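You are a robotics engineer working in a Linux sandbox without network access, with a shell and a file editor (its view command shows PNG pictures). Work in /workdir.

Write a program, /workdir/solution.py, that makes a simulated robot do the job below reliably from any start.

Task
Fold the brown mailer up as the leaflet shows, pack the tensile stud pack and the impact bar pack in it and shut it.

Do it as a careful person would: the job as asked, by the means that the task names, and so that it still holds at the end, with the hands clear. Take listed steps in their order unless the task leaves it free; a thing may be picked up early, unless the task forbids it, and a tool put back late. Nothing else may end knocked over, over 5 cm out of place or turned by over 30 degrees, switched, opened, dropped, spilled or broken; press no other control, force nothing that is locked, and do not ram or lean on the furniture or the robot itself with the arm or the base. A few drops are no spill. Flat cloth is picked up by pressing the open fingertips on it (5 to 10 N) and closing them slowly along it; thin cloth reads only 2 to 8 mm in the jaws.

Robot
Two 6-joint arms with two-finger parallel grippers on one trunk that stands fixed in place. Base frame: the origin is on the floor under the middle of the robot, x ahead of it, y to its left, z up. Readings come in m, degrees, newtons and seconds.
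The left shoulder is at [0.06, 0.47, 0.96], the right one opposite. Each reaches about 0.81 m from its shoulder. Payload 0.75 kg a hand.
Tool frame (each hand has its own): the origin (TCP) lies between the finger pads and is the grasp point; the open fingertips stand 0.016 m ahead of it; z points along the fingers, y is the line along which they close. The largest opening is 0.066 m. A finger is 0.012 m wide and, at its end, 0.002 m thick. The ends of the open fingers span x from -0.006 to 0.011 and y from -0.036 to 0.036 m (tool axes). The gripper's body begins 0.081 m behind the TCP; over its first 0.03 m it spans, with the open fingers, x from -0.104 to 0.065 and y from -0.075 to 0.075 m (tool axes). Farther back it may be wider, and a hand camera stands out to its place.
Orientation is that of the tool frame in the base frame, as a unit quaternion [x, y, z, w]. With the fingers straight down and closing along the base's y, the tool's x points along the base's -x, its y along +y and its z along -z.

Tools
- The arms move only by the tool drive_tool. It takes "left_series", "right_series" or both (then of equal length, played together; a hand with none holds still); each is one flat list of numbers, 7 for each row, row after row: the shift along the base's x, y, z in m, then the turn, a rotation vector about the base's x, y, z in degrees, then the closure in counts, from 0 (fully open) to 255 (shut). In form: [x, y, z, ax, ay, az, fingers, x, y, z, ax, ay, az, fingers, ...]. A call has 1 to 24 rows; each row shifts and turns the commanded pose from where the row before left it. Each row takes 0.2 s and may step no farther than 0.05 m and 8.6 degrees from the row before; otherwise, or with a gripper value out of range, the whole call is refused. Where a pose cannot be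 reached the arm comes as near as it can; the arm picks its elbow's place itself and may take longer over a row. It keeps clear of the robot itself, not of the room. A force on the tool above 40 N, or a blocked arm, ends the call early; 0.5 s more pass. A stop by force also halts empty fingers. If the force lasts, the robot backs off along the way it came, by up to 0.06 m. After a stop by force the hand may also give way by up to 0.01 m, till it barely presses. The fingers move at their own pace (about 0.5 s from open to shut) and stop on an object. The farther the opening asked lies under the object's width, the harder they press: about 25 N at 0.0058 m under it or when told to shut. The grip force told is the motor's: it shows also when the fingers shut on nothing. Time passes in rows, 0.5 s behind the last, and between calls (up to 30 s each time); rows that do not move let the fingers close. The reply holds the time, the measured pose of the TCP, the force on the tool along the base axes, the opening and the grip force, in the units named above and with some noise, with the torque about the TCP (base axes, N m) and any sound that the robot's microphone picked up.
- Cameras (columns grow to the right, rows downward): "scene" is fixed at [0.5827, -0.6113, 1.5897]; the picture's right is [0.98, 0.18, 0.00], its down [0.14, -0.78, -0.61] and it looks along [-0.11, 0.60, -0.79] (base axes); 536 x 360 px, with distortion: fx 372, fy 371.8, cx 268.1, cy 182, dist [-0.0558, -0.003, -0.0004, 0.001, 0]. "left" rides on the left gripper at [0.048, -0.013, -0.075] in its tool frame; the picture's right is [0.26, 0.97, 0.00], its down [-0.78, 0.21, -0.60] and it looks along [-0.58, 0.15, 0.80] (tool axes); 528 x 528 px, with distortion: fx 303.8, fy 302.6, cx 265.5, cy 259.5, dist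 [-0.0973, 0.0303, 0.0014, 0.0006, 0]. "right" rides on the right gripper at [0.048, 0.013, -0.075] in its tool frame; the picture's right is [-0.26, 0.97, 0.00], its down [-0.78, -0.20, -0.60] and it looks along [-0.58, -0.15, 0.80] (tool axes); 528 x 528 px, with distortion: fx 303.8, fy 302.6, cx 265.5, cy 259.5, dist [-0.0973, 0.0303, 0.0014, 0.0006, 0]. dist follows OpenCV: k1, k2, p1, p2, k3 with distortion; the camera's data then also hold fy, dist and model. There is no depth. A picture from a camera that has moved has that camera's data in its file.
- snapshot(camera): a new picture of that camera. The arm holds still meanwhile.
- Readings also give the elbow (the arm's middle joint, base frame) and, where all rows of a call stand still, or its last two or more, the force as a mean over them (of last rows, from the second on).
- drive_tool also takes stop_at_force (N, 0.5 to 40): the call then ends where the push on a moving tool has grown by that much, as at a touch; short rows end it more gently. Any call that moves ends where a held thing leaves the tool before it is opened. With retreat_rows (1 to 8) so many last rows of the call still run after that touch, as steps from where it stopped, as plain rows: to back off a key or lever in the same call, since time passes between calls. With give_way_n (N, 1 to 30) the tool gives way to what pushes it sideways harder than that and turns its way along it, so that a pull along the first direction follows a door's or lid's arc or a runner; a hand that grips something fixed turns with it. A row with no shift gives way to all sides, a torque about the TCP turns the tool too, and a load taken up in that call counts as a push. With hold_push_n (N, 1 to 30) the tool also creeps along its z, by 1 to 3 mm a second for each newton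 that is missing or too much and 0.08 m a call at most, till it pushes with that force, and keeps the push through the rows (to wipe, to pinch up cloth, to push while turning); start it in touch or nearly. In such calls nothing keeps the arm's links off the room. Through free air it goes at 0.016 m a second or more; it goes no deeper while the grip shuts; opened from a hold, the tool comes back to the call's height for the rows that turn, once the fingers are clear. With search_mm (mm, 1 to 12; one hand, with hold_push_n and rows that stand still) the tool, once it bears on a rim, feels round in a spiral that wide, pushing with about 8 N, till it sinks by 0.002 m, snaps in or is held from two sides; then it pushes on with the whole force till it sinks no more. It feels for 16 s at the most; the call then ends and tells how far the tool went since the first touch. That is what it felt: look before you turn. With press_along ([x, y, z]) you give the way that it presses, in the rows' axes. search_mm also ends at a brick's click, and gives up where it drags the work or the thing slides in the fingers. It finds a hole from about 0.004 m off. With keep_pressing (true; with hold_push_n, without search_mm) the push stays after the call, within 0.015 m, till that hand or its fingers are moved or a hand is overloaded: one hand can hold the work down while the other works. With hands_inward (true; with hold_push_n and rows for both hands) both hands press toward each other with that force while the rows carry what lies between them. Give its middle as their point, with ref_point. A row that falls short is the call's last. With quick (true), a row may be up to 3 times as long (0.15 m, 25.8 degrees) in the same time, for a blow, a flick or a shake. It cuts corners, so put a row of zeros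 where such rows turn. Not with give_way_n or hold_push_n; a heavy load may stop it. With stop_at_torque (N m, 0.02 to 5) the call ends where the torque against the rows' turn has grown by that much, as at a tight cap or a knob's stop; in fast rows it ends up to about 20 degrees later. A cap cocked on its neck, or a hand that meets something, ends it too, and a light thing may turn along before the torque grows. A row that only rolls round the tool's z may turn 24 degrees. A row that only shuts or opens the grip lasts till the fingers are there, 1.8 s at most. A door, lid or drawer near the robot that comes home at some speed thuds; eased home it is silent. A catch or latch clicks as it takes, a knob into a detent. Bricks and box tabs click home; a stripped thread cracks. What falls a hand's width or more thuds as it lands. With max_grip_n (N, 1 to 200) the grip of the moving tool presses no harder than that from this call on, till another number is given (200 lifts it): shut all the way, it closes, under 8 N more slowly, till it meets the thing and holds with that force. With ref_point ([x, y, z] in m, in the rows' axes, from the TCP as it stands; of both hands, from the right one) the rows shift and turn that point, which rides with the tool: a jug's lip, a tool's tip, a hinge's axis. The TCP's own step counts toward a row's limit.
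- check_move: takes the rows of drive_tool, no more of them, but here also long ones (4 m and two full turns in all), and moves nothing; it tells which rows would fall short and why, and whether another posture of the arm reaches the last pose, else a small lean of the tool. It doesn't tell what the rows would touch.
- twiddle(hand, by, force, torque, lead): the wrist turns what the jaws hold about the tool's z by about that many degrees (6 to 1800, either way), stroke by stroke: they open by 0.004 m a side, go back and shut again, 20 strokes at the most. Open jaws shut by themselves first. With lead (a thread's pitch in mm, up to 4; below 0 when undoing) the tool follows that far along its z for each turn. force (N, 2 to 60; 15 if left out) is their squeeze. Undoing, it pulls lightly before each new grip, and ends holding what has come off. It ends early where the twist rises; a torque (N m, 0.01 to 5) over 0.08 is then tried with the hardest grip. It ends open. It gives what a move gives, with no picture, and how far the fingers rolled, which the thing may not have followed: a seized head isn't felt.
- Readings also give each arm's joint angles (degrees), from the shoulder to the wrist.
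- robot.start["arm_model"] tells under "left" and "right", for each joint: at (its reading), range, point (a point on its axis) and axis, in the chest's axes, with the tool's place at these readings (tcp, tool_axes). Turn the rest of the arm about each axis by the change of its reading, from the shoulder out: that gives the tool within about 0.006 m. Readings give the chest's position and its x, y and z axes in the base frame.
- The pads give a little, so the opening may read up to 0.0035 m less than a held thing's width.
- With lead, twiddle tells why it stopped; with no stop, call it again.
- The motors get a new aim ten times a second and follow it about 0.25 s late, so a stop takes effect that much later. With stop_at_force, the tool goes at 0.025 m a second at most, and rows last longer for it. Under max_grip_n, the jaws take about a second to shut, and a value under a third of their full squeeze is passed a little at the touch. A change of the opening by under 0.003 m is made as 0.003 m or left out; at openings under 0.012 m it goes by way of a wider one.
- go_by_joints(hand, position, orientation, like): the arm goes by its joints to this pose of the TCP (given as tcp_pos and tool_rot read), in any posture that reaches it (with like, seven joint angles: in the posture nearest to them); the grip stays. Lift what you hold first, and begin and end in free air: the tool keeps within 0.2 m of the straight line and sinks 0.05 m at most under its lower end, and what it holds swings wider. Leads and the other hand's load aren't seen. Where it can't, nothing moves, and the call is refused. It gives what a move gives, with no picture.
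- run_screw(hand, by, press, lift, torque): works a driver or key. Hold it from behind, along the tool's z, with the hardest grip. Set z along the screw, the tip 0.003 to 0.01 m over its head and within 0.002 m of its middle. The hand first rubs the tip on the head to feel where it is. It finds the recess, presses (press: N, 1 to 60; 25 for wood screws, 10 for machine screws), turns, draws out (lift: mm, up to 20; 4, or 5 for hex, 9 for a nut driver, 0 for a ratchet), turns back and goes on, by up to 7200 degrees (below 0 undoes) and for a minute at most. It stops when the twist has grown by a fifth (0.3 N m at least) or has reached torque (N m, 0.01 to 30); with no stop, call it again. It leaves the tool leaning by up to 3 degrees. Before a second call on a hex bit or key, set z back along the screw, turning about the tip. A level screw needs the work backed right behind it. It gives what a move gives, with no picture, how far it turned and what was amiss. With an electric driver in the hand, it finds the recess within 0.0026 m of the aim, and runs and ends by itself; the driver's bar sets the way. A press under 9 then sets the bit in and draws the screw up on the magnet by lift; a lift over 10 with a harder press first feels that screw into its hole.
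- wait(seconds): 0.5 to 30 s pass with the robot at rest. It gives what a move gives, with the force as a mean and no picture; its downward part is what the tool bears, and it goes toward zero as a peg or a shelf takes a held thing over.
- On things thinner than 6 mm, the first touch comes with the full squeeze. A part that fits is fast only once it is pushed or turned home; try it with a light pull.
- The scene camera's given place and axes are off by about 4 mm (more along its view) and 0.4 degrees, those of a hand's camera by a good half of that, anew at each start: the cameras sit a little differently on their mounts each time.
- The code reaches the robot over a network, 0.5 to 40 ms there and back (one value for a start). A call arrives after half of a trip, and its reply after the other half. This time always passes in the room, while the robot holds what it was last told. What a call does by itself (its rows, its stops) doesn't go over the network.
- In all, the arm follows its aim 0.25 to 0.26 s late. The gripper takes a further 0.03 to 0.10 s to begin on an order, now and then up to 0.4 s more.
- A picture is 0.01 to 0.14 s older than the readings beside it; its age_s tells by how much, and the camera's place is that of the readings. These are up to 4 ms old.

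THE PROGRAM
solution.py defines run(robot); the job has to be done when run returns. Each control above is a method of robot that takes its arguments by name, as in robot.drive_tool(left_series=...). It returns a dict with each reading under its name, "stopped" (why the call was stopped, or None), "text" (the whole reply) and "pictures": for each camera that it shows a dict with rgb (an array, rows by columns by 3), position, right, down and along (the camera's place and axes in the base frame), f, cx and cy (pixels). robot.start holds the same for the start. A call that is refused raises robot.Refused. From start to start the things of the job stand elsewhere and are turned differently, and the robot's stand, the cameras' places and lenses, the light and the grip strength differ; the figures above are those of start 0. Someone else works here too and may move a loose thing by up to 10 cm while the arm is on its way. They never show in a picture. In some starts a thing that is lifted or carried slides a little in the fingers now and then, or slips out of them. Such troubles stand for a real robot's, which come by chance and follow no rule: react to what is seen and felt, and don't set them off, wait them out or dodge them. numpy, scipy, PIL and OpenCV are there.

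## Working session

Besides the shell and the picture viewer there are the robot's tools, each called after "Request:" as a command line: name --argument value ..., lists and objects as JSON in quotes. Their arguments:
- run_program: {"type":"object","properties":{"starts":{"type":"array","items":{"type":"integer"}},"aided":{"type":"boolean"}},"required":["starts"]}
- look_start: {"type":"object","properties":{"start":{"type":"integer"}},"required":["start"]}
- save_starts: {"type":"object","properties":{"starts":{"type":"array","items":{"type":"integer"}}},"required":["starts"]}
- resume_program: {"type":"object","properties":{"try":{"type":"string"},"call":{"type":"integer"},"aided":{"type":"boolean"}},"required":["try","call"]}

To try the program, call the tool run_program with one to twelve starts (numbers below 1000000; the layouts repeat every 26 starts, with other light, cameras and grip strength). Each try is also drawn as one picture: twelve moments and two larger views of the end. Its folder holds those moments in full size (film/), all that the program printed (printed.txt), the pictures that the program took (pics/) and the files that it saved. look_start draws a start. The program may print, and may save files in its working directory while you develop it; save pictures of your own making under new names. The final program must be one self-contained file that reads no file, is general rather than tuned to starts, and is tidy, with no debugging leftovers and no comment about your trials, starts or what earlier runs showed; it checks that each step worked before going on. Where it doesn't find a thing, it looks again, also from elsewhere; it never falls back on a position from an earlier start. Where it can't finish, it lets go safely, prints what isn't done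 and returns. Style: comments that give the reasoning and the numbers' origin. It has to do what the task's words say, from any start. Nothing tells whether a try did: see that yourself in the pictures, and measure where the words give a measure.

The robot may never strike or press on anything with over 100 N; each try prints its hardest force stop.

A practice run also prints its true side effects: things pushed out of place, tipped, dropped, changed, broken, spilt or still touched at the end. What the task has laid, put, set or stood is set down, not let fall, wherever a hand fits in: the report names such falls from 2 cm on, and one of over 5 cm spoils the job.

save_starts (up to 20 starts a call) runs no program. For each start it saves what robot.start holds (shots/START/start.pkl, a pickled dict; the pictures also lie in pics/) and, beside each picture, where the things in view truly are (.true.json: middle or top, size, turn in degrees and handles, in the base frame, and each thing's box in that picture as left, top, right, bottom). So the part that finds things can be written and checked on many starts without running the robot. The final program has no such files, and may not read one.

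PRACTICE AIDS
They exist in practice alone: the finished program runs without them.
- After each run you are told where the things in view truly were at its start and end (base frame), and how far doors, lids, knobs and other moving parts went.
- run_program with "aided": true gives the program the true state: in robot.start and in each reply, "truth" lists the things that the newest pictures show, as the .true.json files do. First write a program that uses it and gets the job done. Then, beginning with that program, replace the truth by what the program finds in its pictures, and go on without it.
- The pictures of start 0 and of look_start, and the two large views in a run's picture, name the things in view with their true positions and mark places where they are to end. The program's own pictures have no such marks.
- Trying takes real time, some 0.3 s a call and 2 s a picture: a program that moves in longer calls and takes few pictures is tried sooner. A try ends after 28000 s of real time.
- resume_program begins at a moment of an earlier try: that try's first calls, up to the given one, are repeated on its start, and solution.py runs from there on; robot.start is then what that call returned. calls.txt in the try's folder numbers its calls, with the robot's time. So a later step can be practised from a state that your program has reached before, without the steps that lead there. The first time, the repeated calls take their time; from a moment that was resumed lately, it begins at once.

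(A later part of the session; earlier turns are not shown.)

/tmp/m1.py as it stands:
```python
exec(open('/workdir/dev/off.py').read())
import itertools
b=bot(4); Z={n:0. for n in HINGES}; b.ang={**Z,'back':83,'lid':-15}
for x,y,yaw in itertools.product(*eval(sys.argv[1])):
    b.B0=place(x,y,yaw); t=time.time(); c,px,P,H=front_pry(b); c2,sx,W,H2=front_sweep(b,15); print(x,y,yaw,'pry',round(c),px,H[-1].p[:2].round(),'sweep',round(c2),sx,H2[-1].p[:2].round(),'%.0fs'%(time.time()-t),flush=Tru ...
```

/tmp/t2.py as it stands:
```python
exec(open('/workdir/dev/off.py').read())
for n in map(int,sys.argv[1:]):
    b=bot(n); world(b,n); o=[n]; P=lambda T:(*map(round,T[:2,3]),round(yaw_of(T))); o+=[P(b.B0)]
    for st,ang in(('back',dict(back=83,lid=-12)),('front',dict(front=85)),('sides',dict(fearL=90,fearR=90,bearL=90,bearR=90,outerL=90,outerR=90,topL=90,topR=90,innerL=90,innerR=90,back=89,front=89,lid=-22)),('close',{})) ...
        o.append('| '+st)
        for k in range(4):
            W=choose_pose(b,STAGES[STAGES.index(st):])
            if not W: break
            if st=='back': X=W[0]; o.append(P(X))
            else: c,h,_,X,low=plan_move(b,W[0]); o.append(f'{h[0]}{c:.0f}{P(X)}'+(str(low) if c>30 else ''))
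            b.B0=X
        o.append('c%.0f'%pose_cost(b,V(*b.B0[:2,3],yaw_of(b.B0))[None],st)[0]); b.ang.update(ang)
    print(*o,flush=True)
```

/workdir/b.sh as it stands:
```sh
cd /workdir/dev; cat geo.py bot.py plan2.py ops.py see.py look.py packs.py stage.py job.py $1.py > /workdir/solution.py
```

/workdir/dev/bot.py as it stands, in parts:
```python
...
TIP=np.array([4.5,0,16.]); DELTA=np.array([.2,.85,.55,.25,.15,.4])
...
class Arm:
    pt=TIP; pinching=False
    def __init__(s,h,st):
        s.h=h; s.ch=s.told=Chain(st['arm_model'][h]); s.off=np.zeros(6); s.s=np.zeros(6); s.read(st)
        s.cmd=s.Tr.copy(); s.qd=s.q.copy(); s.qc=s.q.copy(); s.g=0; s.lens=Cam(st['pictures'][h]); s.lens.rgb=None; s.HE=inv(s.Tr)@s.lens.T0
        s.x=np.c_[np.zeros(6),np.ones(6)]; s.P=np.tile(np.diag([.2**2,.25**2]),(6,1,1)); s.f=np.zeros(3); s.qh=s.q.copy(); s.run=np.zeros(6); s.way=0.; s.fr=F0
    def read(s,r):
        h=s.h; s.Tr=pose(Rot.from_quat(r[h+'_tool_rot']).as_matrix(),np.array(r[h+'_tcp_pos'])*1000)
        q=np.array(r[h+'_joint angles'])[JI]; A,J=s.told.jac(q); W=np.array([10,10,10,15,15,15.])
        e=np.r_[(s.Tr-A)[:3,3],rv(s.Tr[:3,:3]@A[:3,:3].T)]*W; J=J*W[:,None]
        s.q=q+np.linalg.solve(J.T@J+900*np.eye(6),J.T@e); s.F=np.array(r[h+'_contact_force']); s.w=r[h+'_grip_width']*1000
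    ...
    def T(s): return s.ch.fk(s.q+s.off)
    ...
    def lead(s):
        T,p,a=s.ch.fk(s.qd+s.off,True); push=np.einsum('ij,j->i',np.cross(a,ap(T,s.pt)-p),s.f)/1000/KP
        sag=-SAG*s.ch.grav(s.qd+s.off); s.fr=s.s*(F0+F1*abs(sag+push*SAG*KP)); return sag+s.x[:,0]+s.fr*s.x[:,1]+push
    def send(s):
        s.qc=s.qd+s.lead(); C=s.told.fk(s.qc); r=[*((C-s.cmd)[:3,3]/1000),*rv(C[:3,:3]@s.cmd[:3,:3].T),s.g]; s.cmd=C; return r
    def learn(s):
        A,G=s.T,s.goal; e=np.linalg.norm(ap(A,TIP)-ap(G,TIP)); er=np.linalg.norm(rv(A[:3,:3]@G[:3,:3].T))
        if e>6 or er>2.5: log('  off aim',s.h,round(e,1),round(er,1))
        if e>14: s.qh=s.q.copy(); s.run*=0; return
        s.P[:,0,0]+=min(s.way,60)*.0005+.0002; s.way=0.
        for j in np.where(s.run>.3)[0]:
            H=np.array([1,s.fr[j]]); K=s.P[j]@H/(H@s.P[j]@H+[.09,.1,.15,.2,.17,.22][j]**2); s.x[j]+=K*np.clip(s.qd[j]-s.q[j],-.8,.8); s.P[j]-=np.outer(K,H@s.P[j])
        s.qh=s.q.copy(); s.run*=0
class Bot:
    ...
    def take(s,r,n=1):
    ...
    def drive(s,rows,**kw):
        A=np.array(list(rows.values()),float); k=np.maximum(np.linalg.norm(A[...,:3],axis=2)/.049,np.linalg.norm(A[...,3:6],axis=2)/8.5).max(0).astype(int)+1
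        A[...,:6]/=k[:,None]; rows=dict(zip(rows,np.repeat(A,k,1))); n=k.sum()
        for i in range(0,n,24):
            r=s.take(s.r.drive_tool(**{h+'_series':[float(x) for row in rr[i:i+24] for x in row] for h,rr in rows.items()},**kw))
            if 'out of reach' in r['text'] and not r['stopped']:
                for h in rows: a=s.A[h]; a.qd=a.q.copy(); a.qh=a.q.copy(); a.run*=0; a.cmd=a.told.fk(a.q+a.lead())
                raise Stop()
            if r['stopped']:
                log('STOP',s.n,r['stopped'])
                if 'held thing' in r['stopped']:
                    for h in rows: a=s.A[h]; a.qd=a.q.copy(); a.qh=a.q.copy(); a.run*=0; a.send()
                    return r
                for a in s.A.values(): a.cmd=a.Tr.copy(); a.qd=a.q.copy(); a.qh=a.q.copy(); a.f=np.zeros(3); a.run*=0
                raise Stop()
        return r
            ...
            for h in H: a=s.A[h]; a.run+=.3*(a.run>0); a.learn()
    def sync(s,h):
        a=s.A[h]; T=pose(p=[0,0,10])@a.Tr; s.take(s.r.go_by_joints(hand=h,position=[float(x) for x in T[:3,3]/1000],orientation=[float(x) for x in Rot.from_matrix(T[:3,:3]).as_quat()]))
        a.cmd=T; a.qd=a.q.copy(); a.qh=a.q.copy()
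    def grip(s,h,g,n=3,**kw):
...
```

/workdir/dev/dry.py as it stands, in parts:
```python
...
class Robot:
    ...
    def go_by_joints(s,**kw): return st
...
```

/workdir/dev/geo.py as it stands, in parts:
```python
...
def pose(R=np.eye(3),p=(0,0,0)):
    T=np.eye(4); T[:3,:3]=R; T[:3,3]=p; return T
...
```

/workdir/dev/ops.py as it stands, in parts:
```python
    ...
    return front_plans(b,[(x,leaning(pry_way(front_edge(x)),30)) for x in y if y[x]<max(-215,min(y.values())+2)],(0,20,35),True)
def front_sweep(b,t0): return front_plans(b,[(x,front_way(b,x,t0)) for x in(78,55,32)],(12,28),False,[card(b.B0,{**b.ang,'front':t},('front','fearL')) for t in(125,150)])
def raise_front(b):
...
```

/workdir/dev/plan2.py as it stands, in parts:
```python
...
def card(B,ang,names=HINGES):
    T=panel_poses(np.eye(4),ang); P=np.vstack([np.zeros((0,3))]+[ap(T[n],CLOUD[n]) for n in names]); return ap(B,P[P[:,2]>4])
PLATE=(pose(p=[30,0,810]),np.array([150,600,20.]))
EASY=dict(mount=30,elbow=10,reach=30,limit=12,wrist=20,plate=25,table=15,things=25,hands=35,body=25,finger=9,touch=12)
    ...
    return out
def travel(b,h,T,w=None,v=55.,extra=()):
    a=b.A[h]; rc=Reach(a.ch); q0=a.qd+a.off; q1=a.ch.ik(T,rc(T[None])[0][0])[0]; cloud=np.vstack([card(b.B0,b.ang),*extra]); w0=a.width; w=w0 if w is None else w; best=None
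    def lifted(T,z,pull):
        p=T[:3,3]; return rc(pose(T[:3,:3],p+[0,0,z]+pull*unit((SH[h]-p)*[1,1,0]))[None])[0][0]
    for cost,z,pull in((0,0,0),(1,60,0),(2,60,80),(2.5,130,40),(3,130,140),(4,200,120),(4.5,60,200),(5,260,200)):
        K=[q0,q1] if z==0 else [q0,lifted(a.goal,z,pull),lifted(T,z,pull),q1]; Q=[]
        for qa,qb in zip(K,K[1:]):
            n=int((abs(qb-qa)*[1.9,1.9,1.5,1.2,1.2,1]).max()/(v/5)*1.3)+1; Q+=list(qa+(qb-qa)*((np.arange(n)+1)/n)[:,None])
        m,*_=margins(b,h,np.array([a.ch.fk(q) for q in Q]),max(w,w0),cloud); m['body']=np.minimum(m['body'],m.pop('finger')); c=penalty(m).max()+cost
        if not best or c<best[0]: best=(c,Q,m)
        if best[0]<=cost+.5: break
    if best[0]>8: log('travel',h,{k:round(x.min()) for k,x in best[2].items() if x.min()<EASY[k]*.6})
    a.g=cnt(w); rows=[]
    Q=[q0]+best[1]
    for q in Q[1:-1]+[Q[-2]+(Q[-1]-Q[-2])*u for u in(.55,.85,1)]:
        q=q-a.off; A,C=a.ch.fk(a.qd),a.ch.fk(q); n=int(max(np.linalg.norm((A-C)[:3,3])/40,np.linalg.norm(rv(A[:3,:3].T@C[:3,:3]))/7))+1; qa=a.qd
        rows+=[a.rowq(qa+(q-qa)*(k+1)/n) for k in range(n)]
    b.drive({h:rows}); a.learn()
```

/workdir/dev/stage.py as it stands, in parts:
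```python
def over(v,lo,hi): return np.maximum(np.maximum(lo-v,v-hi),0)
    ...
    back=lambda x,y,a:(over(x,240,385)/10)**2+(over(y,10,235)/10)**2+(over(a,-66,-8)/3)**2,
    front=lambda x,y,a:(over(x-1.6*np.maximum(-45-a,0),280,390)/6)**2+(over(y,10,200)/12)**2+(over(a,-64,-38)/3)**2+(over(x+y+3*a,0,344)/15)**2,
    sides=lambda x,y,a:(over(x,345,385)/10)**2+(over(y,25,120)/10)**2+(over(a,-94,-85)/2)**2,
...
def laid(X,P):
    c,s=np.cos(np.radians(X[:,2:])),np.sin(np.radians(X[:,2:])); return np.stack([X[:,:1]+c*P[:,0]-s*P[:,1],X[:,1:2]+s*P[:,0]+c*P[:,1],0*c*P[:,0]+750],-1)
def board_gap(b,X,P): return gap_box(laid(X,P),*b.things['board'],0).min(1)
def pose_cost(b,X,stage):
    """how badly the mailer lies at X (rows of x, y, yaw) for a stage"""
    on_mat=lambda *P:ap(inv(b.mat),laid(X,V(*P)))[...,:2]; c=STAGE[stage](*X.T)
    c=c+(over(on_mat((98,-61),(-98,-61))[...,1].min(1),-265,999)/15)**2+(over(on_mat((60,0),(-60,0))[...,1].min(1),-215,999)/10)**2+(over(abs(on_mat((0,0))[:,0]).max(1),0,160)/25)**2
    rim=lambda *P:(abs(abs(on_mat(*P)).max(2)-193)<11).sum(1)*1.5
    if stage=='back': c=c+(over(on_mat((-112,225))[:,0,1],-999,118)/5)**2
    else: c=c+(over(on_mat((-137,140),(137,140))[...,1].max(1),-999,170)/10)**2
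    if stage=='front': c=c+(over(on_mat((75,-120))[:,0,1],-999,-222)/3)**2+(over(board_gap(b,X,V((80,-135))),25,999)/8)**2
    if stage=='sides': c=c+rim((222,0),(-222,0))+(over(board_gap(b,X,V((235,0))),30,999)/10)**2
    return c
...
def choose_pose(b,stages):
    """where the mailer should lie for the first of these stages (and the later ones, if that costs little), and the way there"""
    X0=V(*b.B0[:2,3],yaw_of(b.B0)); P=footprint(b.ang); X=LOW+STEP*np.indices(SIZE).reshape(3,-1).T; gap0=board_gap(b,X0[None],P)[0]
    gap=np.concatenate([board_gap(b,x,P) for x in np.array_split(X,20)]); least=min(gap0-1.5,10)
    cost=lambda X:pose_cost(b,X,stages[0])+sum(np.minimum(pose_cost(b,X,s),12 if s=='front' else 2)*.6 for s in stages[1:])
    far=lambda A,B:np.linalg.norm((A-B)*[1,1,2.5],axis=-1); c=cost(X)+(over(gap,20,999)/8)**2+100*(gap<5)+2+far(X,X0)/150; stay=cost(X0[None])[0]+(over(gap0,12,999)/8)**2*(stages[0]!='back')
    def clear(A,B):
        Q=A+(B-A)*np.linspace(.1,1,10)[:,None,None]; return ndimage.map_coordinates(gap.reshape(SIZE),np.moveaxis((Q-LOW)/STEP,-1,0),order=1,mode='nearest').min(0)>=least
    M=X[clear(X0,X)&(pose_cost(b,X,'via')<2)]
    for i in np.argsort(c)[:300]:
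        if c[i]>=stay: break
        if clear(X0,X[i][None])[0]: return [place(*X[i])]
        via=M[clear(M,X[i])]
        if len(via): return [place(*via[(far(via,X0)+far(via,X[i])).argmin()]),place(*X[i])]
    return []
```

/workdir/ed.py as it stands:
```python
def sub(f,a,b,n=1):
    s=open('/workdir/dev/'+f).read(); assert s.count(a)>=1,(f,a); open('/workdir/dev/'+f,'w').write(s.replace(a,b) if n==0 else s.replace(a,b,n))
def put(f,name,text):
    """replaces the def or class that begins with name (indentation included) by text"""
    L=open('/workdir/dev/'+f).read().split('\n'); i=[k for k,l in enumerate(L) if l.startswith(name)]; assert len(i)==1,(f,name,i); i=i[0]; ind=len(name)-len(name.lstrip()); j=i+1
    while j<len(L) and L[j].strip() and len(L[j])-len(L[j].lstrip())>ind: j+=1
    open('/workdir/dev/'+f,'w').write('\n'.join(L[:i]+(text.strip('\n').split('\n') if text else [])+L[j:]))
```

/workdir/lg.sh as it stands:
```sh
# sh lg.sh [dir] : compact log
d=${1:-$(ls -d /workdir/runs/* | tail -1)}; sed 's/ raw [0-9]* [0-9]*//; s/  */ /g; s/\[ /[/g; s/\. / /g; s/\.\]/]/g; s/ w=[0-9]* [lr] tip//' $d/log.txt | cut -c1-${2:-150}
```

```bash
cd /workdir; cat > /tmp/p.py <<'E'
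exec(open('/workdir/ed.py').read())
sub('ops.py',"('front','fearL')) for t in(125,150)]","('front','fearL')) for t in(60,78,96,114,132,150)]")
E
python3 /tmp/p.py; export OMP_NUM_THREADS=1; (python3 /tmp/m1.py '((345,375),(20,70,120,170),(-50,-58))' > /tmp/a1.txt &) ; (timeout 550 python3 /tmp/m1.py '((345,375),(20,70,120,170),(-66,-74))' > /tmp/a2.txt &) ; echo "### 25"; sh lg.sh runs/086_start25 200 | sed -n '/===== earsR 0/,/===== impact 2/p' | grep -v 'ear[LR][012] ' | grep -v '^plan' | head -120; grep -h -A1 -E "^[0-9]+ pry .*back=" runs/08[2-6]*/log.txt | grep -E "pry" | sed 's/.*P \[/P [/; s/raw.*back=/back=/' | tr '\n' ';' | cut -c1-2500
```

```text
### 25
===== earsR 0
position sides [(355, 85, -70), (375, 55, -86)]
move left 1 {} [355 85] -70
355 glance 0.97 307 317 [0.5 0.4] -0.0
357 pinched [26.8 -64.4 34.9] err [-1.2 1.5 -2.4] P [-2 0.5 3.7] box [-1 1 -0] -37.0 0
358 moved [27.4 -66.1 34.8] err [-0.6 -0.2 -2.4] P [-0.9 -0.2 2.8] box [0 0 1] -70.0 0
366 look 0.87 779 err [-0.1 0.3] 0.3 {}
moved [-0.13 0.27] 0.27645754107910325
position sides [(375, 55, -86)]
move left 1 {} [375 55] -86
373 glance 0.93 302 323 [0.7 -0.1] -0.0
375 pinched [25.2 -65.3 34.9] err [-2.8 0.8 -2.4] P [-0.7 -0.4 1.9] box [0 1 -0] -70.0 0
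376 moved [26.1 -67.9 36.4] err [-1.9 -1.7 -0.9] P [-0.1 0 2.4] box [-0 -2 1] -86.0 1
384 look 0.89 774 err [0.2 0.4] 0.4 {}
moved [0.03 -1.63] 0.43917135337348556
390 glance 0.87 418 479 [-0.3 0.4] 0.0
393 hold [-29.4 0.6 2.2] err [0.6 0.6 0 ] P [-1 -0.8 -10.7] box [-0 -0 -0] -86.0 0
409 look 0.89 442 err [0.6 0.5] 0.4 {'back': (75, -1), 'bearR': (92, -2)}
427 look 0.82 645 err [1.3 0.4] 0.5 {'front': (74, -1), 'fearR': (88, 0)}
DONE earsR {'fearL': -4, 'front': 74, 'bearL': -19, 'fearR': 88, 'back': 75, 'bearR': 92, 'lid': -21}
MARK earsL call 427 t 895
===== earsL 0
435 glance 0.90 408 453 [-0.1 0.3] 0.0
441 hold [30.9 0.4 1.7] err [0.9 0.4 -0.5] P [1.7 -1.5 -9.7] box [-1 -0 -0] -86.0 0
457 look 0.92 433 err [1.2 0.9] 0.4 {'back': (72, -1), 'bearL': (91, -2)}
476 look 0.87 632 err [0.7 -0.1] 0.5 {'front': (74, 0), 'fearL': (94, -1)}
DONE earsL {'fearL': 94, 'front': 74, 'bearL': 91, 'fearR': 88, 'back': 72, 'bearR': 92, 'lid': -21}
MARK sideR call 476 t 1014
===== sideR 0
 off aim left 6.3 1.2
484 glance 0.92 417 454 [-0.4 0.3] 0.0
487 hold [1 0.6 2.2] err [1 0.6 0.1] P [0.5 0.3 -18.5] box [-1 0 -0] -86.0 0
493 landed [233.4 -3.6 -7.3] err [2.7 -3.6 -4.9] P [0.2 -0.3 2.4] box [-1 0 -0] -86.0 0 outerR=0.1 topR=0.1 innerR=-0.0 front=73.6 back=71.7
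494 push [220.9 -2.7 -7.6] err [0.7 -2.7 -0.4] P [-10.7 2.4 -4.5] box [-1 0 -0] -86.0 0 outerR=1.3 topR=-1.5 innerR=-2.6 front=73.6 back=71.7
495 eased [220.9 -3.1 -6.9] err [0 -0.4 -0.1] P [-9 -0.1 2.6] box [-1 0 -0] -86.0 0 outerR=2.0 topR=-1.8 innerR=-3.0 front=73.6 back=71.7
496 pry [190.6 -6.1 43.2] err [-6.5 -3 0.8] P [-1.7 -1.1 -0.1] box [-1 0 -0] -86.0 0 outerR=9.1 topR=13.3 innerR=36.2 front=73.6 back=71.7
503 look 0.92 405 err [1.1 0.2] 0.6 {'innerR': (15, 2)}
506 lift [79.4 -0.8 94.8] err [-0.9 -0.8 0 ] P [1.1 -1.5 0 ] box [-1 -0 -0] -86.0 0 outerR=89.1 topR=8.4 innerR=25.8 front=73.6 back=71.7
512 look 0.94 402 err [1.4 0.5] 0.6 {'outerR': (42, 0), 'innerR': (16, 16)}
521 braced [220.3 -38.1 178.6] err [0.9 -1.7 1.5] P [-0.7 0.3 -1.1] box [-1 -1 -0] -86.0 0 outerR=41.5? topR=2.2 innerR=16.0 front=90.3 back=89.0
524 top [72.3 0.2 67.7] err [-0.5 0.2 2 ] P [-2.1 1.5 -8.4] box [-1 -1 -0] -86.0 0 outerR=90.4 topR=46.3 innerR=36.0 front=90.4 back=89.0?
525 down [63.8 -0.3 12.1] err [-2.2 -0.3 2.1] P [2.4 -1.4 -1.6] box [-1 -1 -0] -86.0 0 outerR=88.8 topR=98.2 innerR=53.9 front=90.5 back=89.0
528 half [89.3 1.2 14.1] err [-2.7 1.2 3.1] P [2.1 -1.5 -1.3] box [1 1 1] -85.0 0 outerR=88.9 topR=90.8 innerR=72.4 front=89.9 back=85.4
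529 shut [93.7 1.8 14.2] err [-1.3 1.8 3.2] P [1.2 -1.1 -1.4] box [-2 2 1] -85.0 0 outerR=89.8 topR=74.6 innerR=105.7 front=88.5 back=85.1
531 out [93 3.2 85.4] err [-0.2 0.9 1.2] P [1.7 -1.6 0.8] box [-1 1 -0] -85.0 0 outerR=89.6 topR=78.4 innerR=100.8 front=88.5 back=84.7?
 ODD 535 ['heard: click, click']
536 press [94.7 -0 60.9] err [0.7 -0 0.4] P [0.1 -0.3 -11 ] box [-1 1 -0] -85.0 0 outerR=90.0 topR=80.4 innerR=98.8 front=88.4 back=84.7?
543 look 0.88 449 err [0.8 0.8] 0.1 {'front': (88, 0), 'back': (88, -1), 'lid': (-21, 1), 'topR': (80, 9), 'innerR': (99, -9)}
DONE sideR {'fearL': 93, 'front': 88, 'bearL': 91, 'fearR': 90, 'back': 88, 'outerR': 90, 'topR': 80, 'bearR': 90, 'lid': -21, 'innerR': 99}
MARK sideL call 543 t 1135
===== sideL 0
547 glance 0.90 284 317 [0.1 -0.1] 0.1
550 hold [25.2 1.8 1.1] err [0.2 1.8 -1.3] P [1.1 -1.3 -16.3] box [-1 -1 -0] -85.0 0
554 landed [-231.9 -0.3 -1.5] err [-1.2 -0.3 0.9] P [1.2 0.6 -6.3] box [-1 -1 -0] -85.0 0 outerL=0.2 topL=0.0 innerL=-0.0 front=88.4 back=87.9
555 push [-221.6 -0.3 -1.3] err [-1.4 -0.3 0.2] P [10.4 0.4 -4.1] box [-1 -1 -0] -85.0 0 outerL=0.2 topL=-0.0 innerL=-0.1 front=88.4 back=87.9
556 eased [-221.8 -0.1 -1.1] err [-0.2 0.2 -0.6] P [9.4 -0.2 1.8] box [-1 -1 -0] -85.0 0 outerL=0.2 topL=-0.0 innerL=-0.1 front=88.4 back=87.9
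557 pry [-194.4 -0.1 50.4] err [3.6 0.1 1.7] P [3.2 -0.6 -3 ] box [-1 -1 -0] -85.0 0 outerL=-0.0 topL=15.4 innerL=44.5 front=88.4 back=87.9
564 look 0.86 273 err [0.6 0.6] 0.3 {'innerL': (17, -3)}
568 lift [-78.8 0.7 95.5] err [1.3 0.7 0.9] P [-4.5 -3.2 7.2] box [0 -1 -0] -85.0 0 outerL=87.1 topL=9.6 innerL=31.6 front=88.5 back=87.9
574 look 0.92 314 err [-0.2 0.2] -0.1 {'outerL': (41, 0), 'topL': (3, -2), 'innerL': (19, 3)}
577 top [-72.3 0 63.7] err [0.4 0 -1.1] P [-1.5 -0.9 -2.5] box [0 -0 -0] -85.0 0 outerL=90.5 topL=53.3 innerL=41.1 front=88.5 back=87.9
578 down [-63.7 1.8 12 ] err [2.3 1.8 2 ] P [-3.5 -2.5 -5.5] box [0 -0 -0] -85.0 0 outerL=88.8 topL=98.2 innerL=52.3 front=88.5 back=87.9
581 half [-89.4 2.5 13.5] err [2.6 2.5 2.5] P [-3 -2.2 -4.1] box [-1 1 1] -85.0 0 outerL=88.9 topL=86.5 innerL=78.6 front=88.5 back=88.0
582 shut [-92.4 3 14.4] err [2.6 3 3.4] P [-3.7 -3.2 -2.7] box [3 2 1] -85.0 0 outerL=89.9 topL=72.9 innerL=107.2 front=88.1 back=87.8
584 out [-94.1 4.2 84.9] err [0.5 1.1 0.4] P [-0.9 -0.6 -2.8] box [2 2 -0] -85.0 0 outerL=89.6 topL=77.7 innerL=101.5 front=88.1 back=87.8
 ODD 588 ['heard: click, click']
589 press [-92.8 1.8 62.2] err [1.2 1.8 1.8] P [-1.4 -1.4 -11.6] box [2 2 -0] -85.0 0 outerL=90.4 topL=80.9 innerL=98.3 front=89.2 back=89.1
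596 look 0.81 412 err [0 0.1] -0.1 {'front': (89, 0), 'back': (89, -1), 'lid': (-21, 2), 'topL': (81, 9), 'innerL': (98, -8)}
DONE sideL {'fearL': 90, 'front': 89, 'outerL': 90, 'topL': 81, 'innerL': 98, 'bearL': 90, 'fearR': 90, 'back': 89, 'outerR': 90, 'topR': 80, 'bearR': 90, 'lid': -21, 'innerR': 99}
MARK tensile call 596 t 1233
===== tensile 0
 see ten 1 0.53 [572 -138 756] 135.0 0 err [2.3 -0.7 0.5] 0.7 in box [205 178 15] 40
 see imp 1 0.83 [640 -70 756] 135.0 0 err [0.5 -2.1 0.5] 0.2 in box [143 251 15] 40
move drag tensile stud pack 1 {}
615 dragged [218 152.1 23 ] err [0.2 1.4 -1.1] P [-0.7 1 -5.7] box [-0 -0 -0] -85.0 0
 see ten 0 0.57 [548 -153 756] 135.0 0 err [-0.7 0.9 0.5] 0.3 in box [218 153 15] 40
 see imp 0 0.60 [640 -70 756] 135.0 0 err [-1.5 1.1 0.4] 0.7 in box [143 251 15] 40
 see imp 1 0.50 [640 -70 756] 135.0 0 err [-0.3 2.2 0.5] 0.9 in box [143 251 15] 40
move in tensile stud pack 40 {'reach': 17, 'limit': 7, 'finger': 4, 'body': 1}
 held 0.87 89 66 [3.1 -1.4 -5 ] [1.6 -0.1 0.3]
635 grip [218.7 153.4 17.7] err [0.7 0.7 2.1] P [0.3 -1.3 -1.4] box [-0 -0 -0] -85.0 0
 held 0.81 76 43 [2 0.4 0.1] [-1.6 6.5 -1.1]
641 over [-0.2 -4.7 18.8] err [-0.2 0.3 1.3] P [-0.5 0.4 0 ] box [-0 -0 -0] -85.0 0
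 held 0.79 74 43 [2 0.4 0.1] [-2.2 6.7 -1 ]
643 down [-0.8 -5.3 11 ] err [-0.8 -0.3 1.5] P [0.7 -0.5 -1.5] box [-0 -0 -0] -85.0 0
 see ten 0 0.76 [410 59 751] 97.0 0 err [0.8 0.5 0.3] -0.7 in box [-5 33 10] 2
DONE tensile {'fearL': 90, 'front': 89, 'outerL': 90, 'topL': 81, 'innerL': 98, 'bearL': 90, 'fearR': 90, 'back': 89, 'outerR': 90, 'topR': 80, 'bearR': 90, 'lid': -21, 'innerR': 99}
MARK impact call 652 t 1315
===== impact 0
 see imp 0 0.57 [640 -70 756] 135.0 0 err [-0 2.4 0.5] 0.7 in box [143 250 15] 40
move drag impact bar pack 15 {'limit': 6}
664 dragged [252.5 173.7 16.7] err [2.7 -3.3 -10.8] P [-4 7.7 -4.6] box [0 1 -0] -85.0 0
 see imp 0 0.00 [640 -70 756] 135.0 0 err [-80 -139.6 0.5] -3.0 in box [143 250 15] 40
move drag impact bar pack 15 {'limit': 6}
675 dragged [254.1 173.5 14.4] err [4.4 -3.5 -13 ] P [-3.9 7.5 0.6] box [0 1 -0] -85.0 0
 see imp 0 0.00 [640 -70 756] 135.0 0 err [-80 -139.6 0.5] -3.0 in box [143 250 15] 40
move drag impact bar pack 15 {'limit': 6}
687 dragged [251.8 171.8 13.9] err [2.1 -5.3 -13.5] P [0.7 -0.5 5.9] box [0 1 -0] -85.0 0
 see imp 0 0.00 [640 -70 756] 135.0 0 err [-75.5 -139.6 0.5] 8.0 in box [143 250 15] 40
move drag impact bar pack 15 {'limit': 6}
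698 dragged [251.4 171.4 15.1] err [1.6 -5.6 -12.4] P [-2.6 5.9 -2.1] box [0 1 -0] -85.0 0
 see imp 0 0.00 [640 -70 756] 135.0 0 err [-77 -139.6 0.5] 11.0 in box [143 250 15] 40
move drag impact bar pack 15 {'limit': 6}
710 dragged [252.6 173.3 14.9] err [2.9 -3.7 -12.6] P [-0.9 1.6 0.9] box [0 1 -0] -85.0 0
 see imp 0 0.00 [640 -70 756] 135.0 0 err [-74 -139.6 0.5] 11.0 in box [143 250 15] 40
move drag impact bar pack 15 {'limit': 6}
723 dragged [252 170.3 15.9] err [2.3 -6.8 -11.6] P [-3.5 7.9 -1.4] box [0 1 -0] -85.0 0
MARK impact call 724 t 1459
===== impact 1
 see imp 0 0.00 [640 -70 756] 135.0 0 err [-80 -139.6 0.5] -7.0 in box [143 250 15] 40
move drag impact bar pack 15 {'limit': 6}
735 dragged [251.7 170.1 16.2] err [1.9 -6.9 -11.3] P [0 0.7 1.2] box [0 1 -0] -85.0 0
 see imp 0 0.00 [640 -70 756] 135.0 0 err [-81.5 -138.1 0.5] -2.0 in box [143 250 15] 40
move drag impact bar pack 15 {'limit': 6}
747 dragged [253.6 170.2 16.3] err [3.8 -6.9 -11.1] P [-2.1 4.3 -0.8] box [0 1 -0] -85.0 0
 see imp 0 0.00 [640 -70 756] 135.0 0 err [-80 -139.6 0.5] -3.0 in box [143 250 15] 40
move drag impact bar pack 15 {'limit': 6}
759 dragged [252.9 170.8 16 ] err [3.1 -6.3 -11.4] P [-1.6 3.6 0.4] box [0 1 -0] -85.0 0
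 see imp 0 0.00 [640 -70 756] 135.0 0 err [-81.5 -138.1 0.5] 0.0 in box [143 250 15] 40
move drag impact bar pack 15 {'limit': 6}
P [0.4 0.4 1.4] back=-0.0 lid=6.4 bearL=0.0;P [ 2.3 -5.3 -1.9] back=27.9 lid=14.1 bearL=0.0;P [-0.6 -1.7  1.5] back=68.5;P [ 1.3 -6.  -1.7] back=27.2 lid=14.7 bearL=-0.0;P [ 2.6 -5.3 -2.2] back=27.0 lid=14.8 bearL=0.0;P [ 0.  -0.6 -0.5] back=0.8 lid=2.7 bearL=-0.0;P [ 0.1 -3.4 -1.2] back=24.6 lid=20.3 bearL=0.0;P [ 2.  -5.5 -1.4] back=27.6 lid=14.4 bearL=0.0;P [ 1.  -5.3 -0.7] back=27.3 lid=14.9 bearL=0.0;P [ 1.7 -4.1  6.8] back=67.8;P [-0.7  0.7  2.3] back=0.3 lid=6.7 bearL=0.0;P [ 1.7 -5.5 -1.9] back=27.7 lid=14.6 bearL=0.0;P [ 1.4 -5.5 -2.4] back=27.8 lid=14.4 bearL=0.0;P [ 3.9 -4.3 -4.8] back=27.6 lid=14.5 bearL=0.0;P [ 2.4 -5.2 -2.4] back=27.7 lid=14.3 bearL=0.0;P [-1.7 -1.1 -0.1] back=71.7;P [ 3.2 -0.6 -3. ] back=87.9;P [ 2.4 -6.3 -1.2] back=25.3 lid=16.7 bearL=0.0;
```

```bash
cd /workdir; cat /tmp/a1.txt /tmp/a2.txt | sed 's/\. / /g; s/  */ /g' | paste - -
```

```text
(no output)
```

```bash
cd /workdir; sleep 100; cat /tmp/a1.txt /tmp/a2.txt | sed 's/\. / /g; s/  */ /g' | paste - - ; ps aux | grep m1.py | head -3
```

```text
agent    15671  0.0  0.0   4320  2660 ?        S    18:59   0:00 grep m1.py
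```

```bash
cd /workdir; export OMP_NUM_THREADS=1; python3 /tmp/m1.py '((345,375),(20,70,120,170),(-50,-58))' > /tmp/a1.txt 2>&1 & timeout 550 python3 /tmp/m1.py '((345,375),(20,70,120,170),(-66,-74))' > /tmp/a2.txt 2>&1; wait; cat /tmp/a1.txt /tmp/a2.txt | sed 's/\. / /g; s/  */ /g' | paste - -
```

```text
Traceback (most recent call last):	 File "/tmp/m1.py", line 5, in <module>
 File "<string>", line 205, in front_pry	AttributeError: 'Bot' object has no attribute 'mat'
Traceback (most recent call last):	 File "/tmp/m1.py", line 5, in <module>
 File "<string>", line 205, in front_pry	AttributeError: 'Bot' object has no attribute 'mat'
```

```bash
cd /workdir; sed -i 's/b.B0=place(x,y,yaw);/b.B0=place(x,y,yaw); b.mat=place(x+150,y+150,-45);/' /tmp/m1.py; export OMP_NUM_THREADS=1; python3 /tmp/m1.py '((345,375),(20,70,120,170),(-50,-58))' > /tmp/a1.txt 2>&1 & timeout 550 python3 /tmp/m1.py '((345,375),(20,70,120,170),(-66,-74))' > /tmp/a2.txt 2>&1; wait; cat /tmp/a1.txt /tmp/a2.txt | sed 's/\. / /g; s/  */ /g' | paste - -
```

```text
345 20 -50 pry 13 80 [38 0.] sweep 25 55 [-5 28.] 7s	345 20 -58 pry 13 80 [55 0.] sweep 25 55 [-5 28.] 8s
345 70 -50 pry 13 80 [55 0.] sweep 24 55 [-5 28.] 9s	345 70 -58 pry 13 80 [38 0.] sweep 25 55 [-5 28.] 9s
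345 120 -50 pry 13 55 [30 0.] sweep 24 55 [-5 28.] 9s	345 120 -58 pry 14 80 [38 20.] sweep 25 55 [-5 28.] 10s
345 170 -50 pry 13 80 [55 0.] sweep 51 55 [-5 28.] 8s	345 170 -58 pry 14 80 [55 0.] sweep 27 55 [-5 28.] 11s
375 20 -50 pry 12 55 [30 0.] sweep 25 55 [-5 28.] 7s	375 20 -58 pry 12 80 [55 0.] sweep 25 55 [-5 28.] 7s
375 70 -50 pry 12 80 [55 0.] sweep 24 55 [-5 28.] 8s	375 70 -58 pry 13 55 [13 20.] sweep 25 55 [-5 28.] 8s
375 120 -50 pry 13 55 [30 0.] sweep 31 32 [-28 28.] 9s	375 120 -58 pry 14 55 [30 0.] sweep 25 55 [-5 28.] 9s
375 170 -50 pry 15 80 [55 0.] sweep 515 78 [-2 28.] 5s	375 170 -58 pry 13 55 [30 0.] sweep 46 55 [-5 28.] 8s
345 20 -66 pry 14 80 [38 20.] sweep 28 55 [-5 28.] 8s	345 20 -74 pry 16 80 [38 0.] sweep 41 55 [13 28.] 5s
345 70 -66 pry 17 30 [ 5 20.] sweep 32 55 [-5 28.] 9s	345 70 -74 pry 19 80 [38 0.] sweep 44 55 [-5 28.] 8s
345 120 -66 pry 16 30 [ 5 20.] sweep 39 55 [-25 28.] 10s	345 120 -74 pry 21 80 [38 20.] sweep 64 55 [-25 28.] 11s
345 170 -66 pry 14 80 [55 0.] sweep 33 55 [-5 28.] 12s	345 170 -74 pry 18 80 [55 0.] sweep 56 55 [-25 12.] 12s
375 20 -66 pry 15 80 [38 20.] sweep 25 55 [-5 28.] 10s	375 20 -74 pry 21 30 [-30 35.] sweep 55 32 [-48 12.] 9s
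375 70 -66 pry 16 55 [13 0.] sweep 27 55 [-5 28.] 9s	375 70 -74 pry 19 30 [-12 35.] sweep 55 55 [-25 12.] 9s
375 120 -66 pry 14 30 [5 0.] sweep 28 55 [-5 28.] 10s	375 120 -74 pry 16 30 [-12 0.] sweep 45 32 [-48 28.] 10s
375 170 -66 pry 14 30 [5 0.] sweep 33 55 [-5 28.] 10s	375 170 -74 pry 14 30 [5 0.] sweep 37 55 [-25 12.] 11s
```

```bash
cd /workdir; cat > /tmp/p.py <<'E'
exec(open('/workdir/ed.py').read())
sub('stage.py',"front=lambda x,y,a:(over(x-1.6*np.maximum(-45-a,0),280,390)/6)**2+(over(y,10,200)/12)**2+(over(a,-64,-38)/3)**2+(over(x+y+3*a,0,344)/15)**2,",
"front=lambda x,y,a:(over(x,335,390)/8)**2+(over(y,10,200)/12)**2+(over(a,-66,-46)/3)**2+(over(x+y+3*a,0,344)/15)**2,")
sub('stage.py',"def pose_cost(","""def plate_gap(X,wall):
    P=np.vstack([card(I4,{wall:t},[wall[0]+'earL']) for t in range(30,150,6)]); P=P[P[:,2]>27]; return laid(X,P[cv2.convexHull(P[:,:2].astype(np.float32),returnPoints=False)[:,0]])[...,0].min(1)-180
def pose_cost(""")
sub('stage.py',"if stage=='back': c=c+(over(on_mat((-112,225))[:,0,1],-999,118)/5)**2","if stage=='back': c=c+(over(on_mat((-112,225))[:,0,1],-999,118)/5)**2+(over(plate_gap(X,'back'),-8,999)/10)**2")
sub('stage.py',"if stage=='front': c=c+","if stage=='front': c=c+(over(plate_gap(X,'front'),8,999)/2)**2+")
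sub('stage.py',"12 if s=='front' else 2","3")
sub('plan2.py',"PLATE=(pose(p=[30,0,810]),np.array([150,600,20.]))","PLATE=(pose(p=[30,0,800]),np.array([150,600,30.]))")
# resync
sub('bot.py',"pt=TIP; pinching=False","pt=TIP; pinching=lost=False")
sub('bot.py',"        if e>14: s.qh","        if e>14 or s.lost: s.qh")
sub('bot.py',"a.cmd=a.told.fk(a.q+a.lead())","a.cmd=a.told.fk(a.q+a.lead()); a.lost=True")
sub('bot.py',"a.run*=0; a.send()","a.run*=0; a.send(); a.lost=True")
sub('bot.py',"a.cmd=a.Tr.copy(); a.qd=a.q.copy(); a.qh=a.q.copy(); a.f=np.zeros(3); a.run*=0","a.cmd=a.Tr.copy(); a.qd=a.q.copy(); a.qh=a.q.copy(); a.f=np.zeros(3); a.run*=0; a.lost=True")
put('bot.py','    def sync(',"""    def sync(s,h):
        a=s.A[h]; T=pose(p=[0,0,15])@a.Tr; s.take(s.r.go_by_joints(hand=h,position=[float(x) for x in T[:3,3]/1000],orientation=[float(x) for x in Rot.from_matrix(T[:3,:3]).as_quat()],like=[float(x) for x in np.insert(a.q,2,0)]))
        a.cmd=T; a.qd=a.q.copy(); a.qh=a.q.copy(); a.lost=False""")
sub('plan2.py',"def travel(b,h,T,w=None,v=55.,extra=()):\n","def travel(b,h,T,w=None,v=55.,extra=()):\n    if b.A[h].lost: b.sync(h)\n")
E
python3 /tmp/p.py; export OMP_NUM_THREADS=1; python3 /tmp/t2.py 0 1 2 3 4 5 6 7 8 9 10 11 12 > /tmp/a1.txt 2>&1 & timeout 550 python3 /tmp/t2.py 13 14 15 16 17 18 19 20 21 22 23 24 25 > /tmp/a2.txt 2>&1; wait; cat /tmp/a1.txt /tmp/a2.txt
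```

```text
0 (348, 115, -66) | back (345, 45, -66) c0 | front c0 | sides l1(365, 45, -86) c0 | close c0
1 (301, 149, -55) | back (285, 135, -46) c0 | front l13(345, 115, -66) c0 | sides l1(355, 75, -82) l1(365, 55, -90) c0 | close c0
2 (339, 100, -67) | back (315, 75, -58) c0 | front l3(345, 85, -62) c0 | sides l1(365, 65, -86) c0 | close c0
3 (346, 182, -46) | back (335, 175, -38) c0 | front l10(345, 185, -66) c1 | sides l1(335, 145, -82) l1(355, 65, -90) c0 | close c1
4 (371, 27, -53) | back (345, 15, -42) c0 | front l3(355, 15, -54) c0 | sides l1(365, 35, -86) c0 | close c0
5 (304, 164, -47) | back (275, 155, -42) c0 | front l21(285, 75, -66) l3(335, 5, -70) c2 | sides l1(365, 35, -86) c0 | close c0
6 (348, 91, -61) | back (315, 75, -62) c0 | front l3(345, 65, -66) c0 | sides l1(365, 55, -86) c0 | close c0
7 (298, 138, -23) | back c0 | front l31(295, 125, -54){'body': 10} l4(345, 85, -66) c0 | sides l1(365, 55, -86) c0 | close c0
8 (317, 75, -27) | back c0 | front l21(345, 35, -62) c0 | sides l1(365, 35, -86) c0 | close c0
9 (370, 32, -33) | back c0 | front l4(375, 35, -46) c0 | sides l1(375, 35, -86) c0 | close c0
10 (340, 20, -8) | back c0 | front l11(355, 15, -58) c0 | sides l1(365, 35, -86) c0 | close c0
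11 (355, 146, -78) | back (345, 65, -66) c0 | front c0 | sides l1(375, 55, -86) c0 | close c0
12 (276, 62, -38) | back c0 | front l18(335, 45, -70) c2 | sides l1(365, 45, -86) c0 | close c0
13 (283, 95, -68) | back (245, 65, -66) c0 | front l3(315, 45, -82) c35 | sides l1(345, 65, -94) c0 | close l1(365, 55, -86) c0
14 (352, 89, -40) | back c0 | front l4(345, 85, -62) c0 | sides l1(365, 55, -86) c0 | close c0
15 (338, 52, -27) | back c0 | front l9(335, 45, -50) l3(345, 35, -66) c0 | sides l1(365, 35, -86) c0 | close c0
16 (270, 146, -34) | back c1 | front l31(255, 135, -70){'body': 10} l3(315, 5, -86) l3(305, 75, -86) c59 | sides l6(335, 105, -94) c1 | close l1(355, 75, -86) c2
17 (334, 153, -71) | back (315, 135, -66) c0 | front l3(345, 135, -66) c0 | sides l1(365, 65, -86) c0 | close c0
18 (246, 156, -45) | back (275, 195, -14) (315, 185, -10) c0 | front c3789 | sides c1464 | close l1(335, 75, -90) c8
19 (299, 62, -43) | back c1 | front l8(345, 25, -62) c0 | sides l1(365, 35, -86) c0 | close c0
20 (328, 115, -16) | back c0 | front l31(345, 105, -62){'body': 10} c0 | sides l1(365, 65, -90) c0 | close c1
21 (369, 101, -62) | back (345, 45, -62) c0 | front c0 | sides l1(365, 45, -86) c0 | close c0
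22 (355, 45, -29) | back c0 | front l8(355, 75, -54) c0 | sides l1(365, 55, -86) c0 | close c0
23 (328, 38, -22) | back c0 | front l13(345, 35, -62) c0 | sides l1(365, 35, -86) c0 | close c0
24 (301, 231, -28) | back c0 | front l26(295, 205, -58) l3(325, 205, -74) c11 | sides l1(335, 145, -86) l1(345, 115, -90) c0 | close l1(355, 65, -86) c1
25 (380, 102, -56) | back (365, 115, -50) c0 | front c0 | sides l1(365, 85, -78) l1(365, 65, -86) c0 | close c0
```

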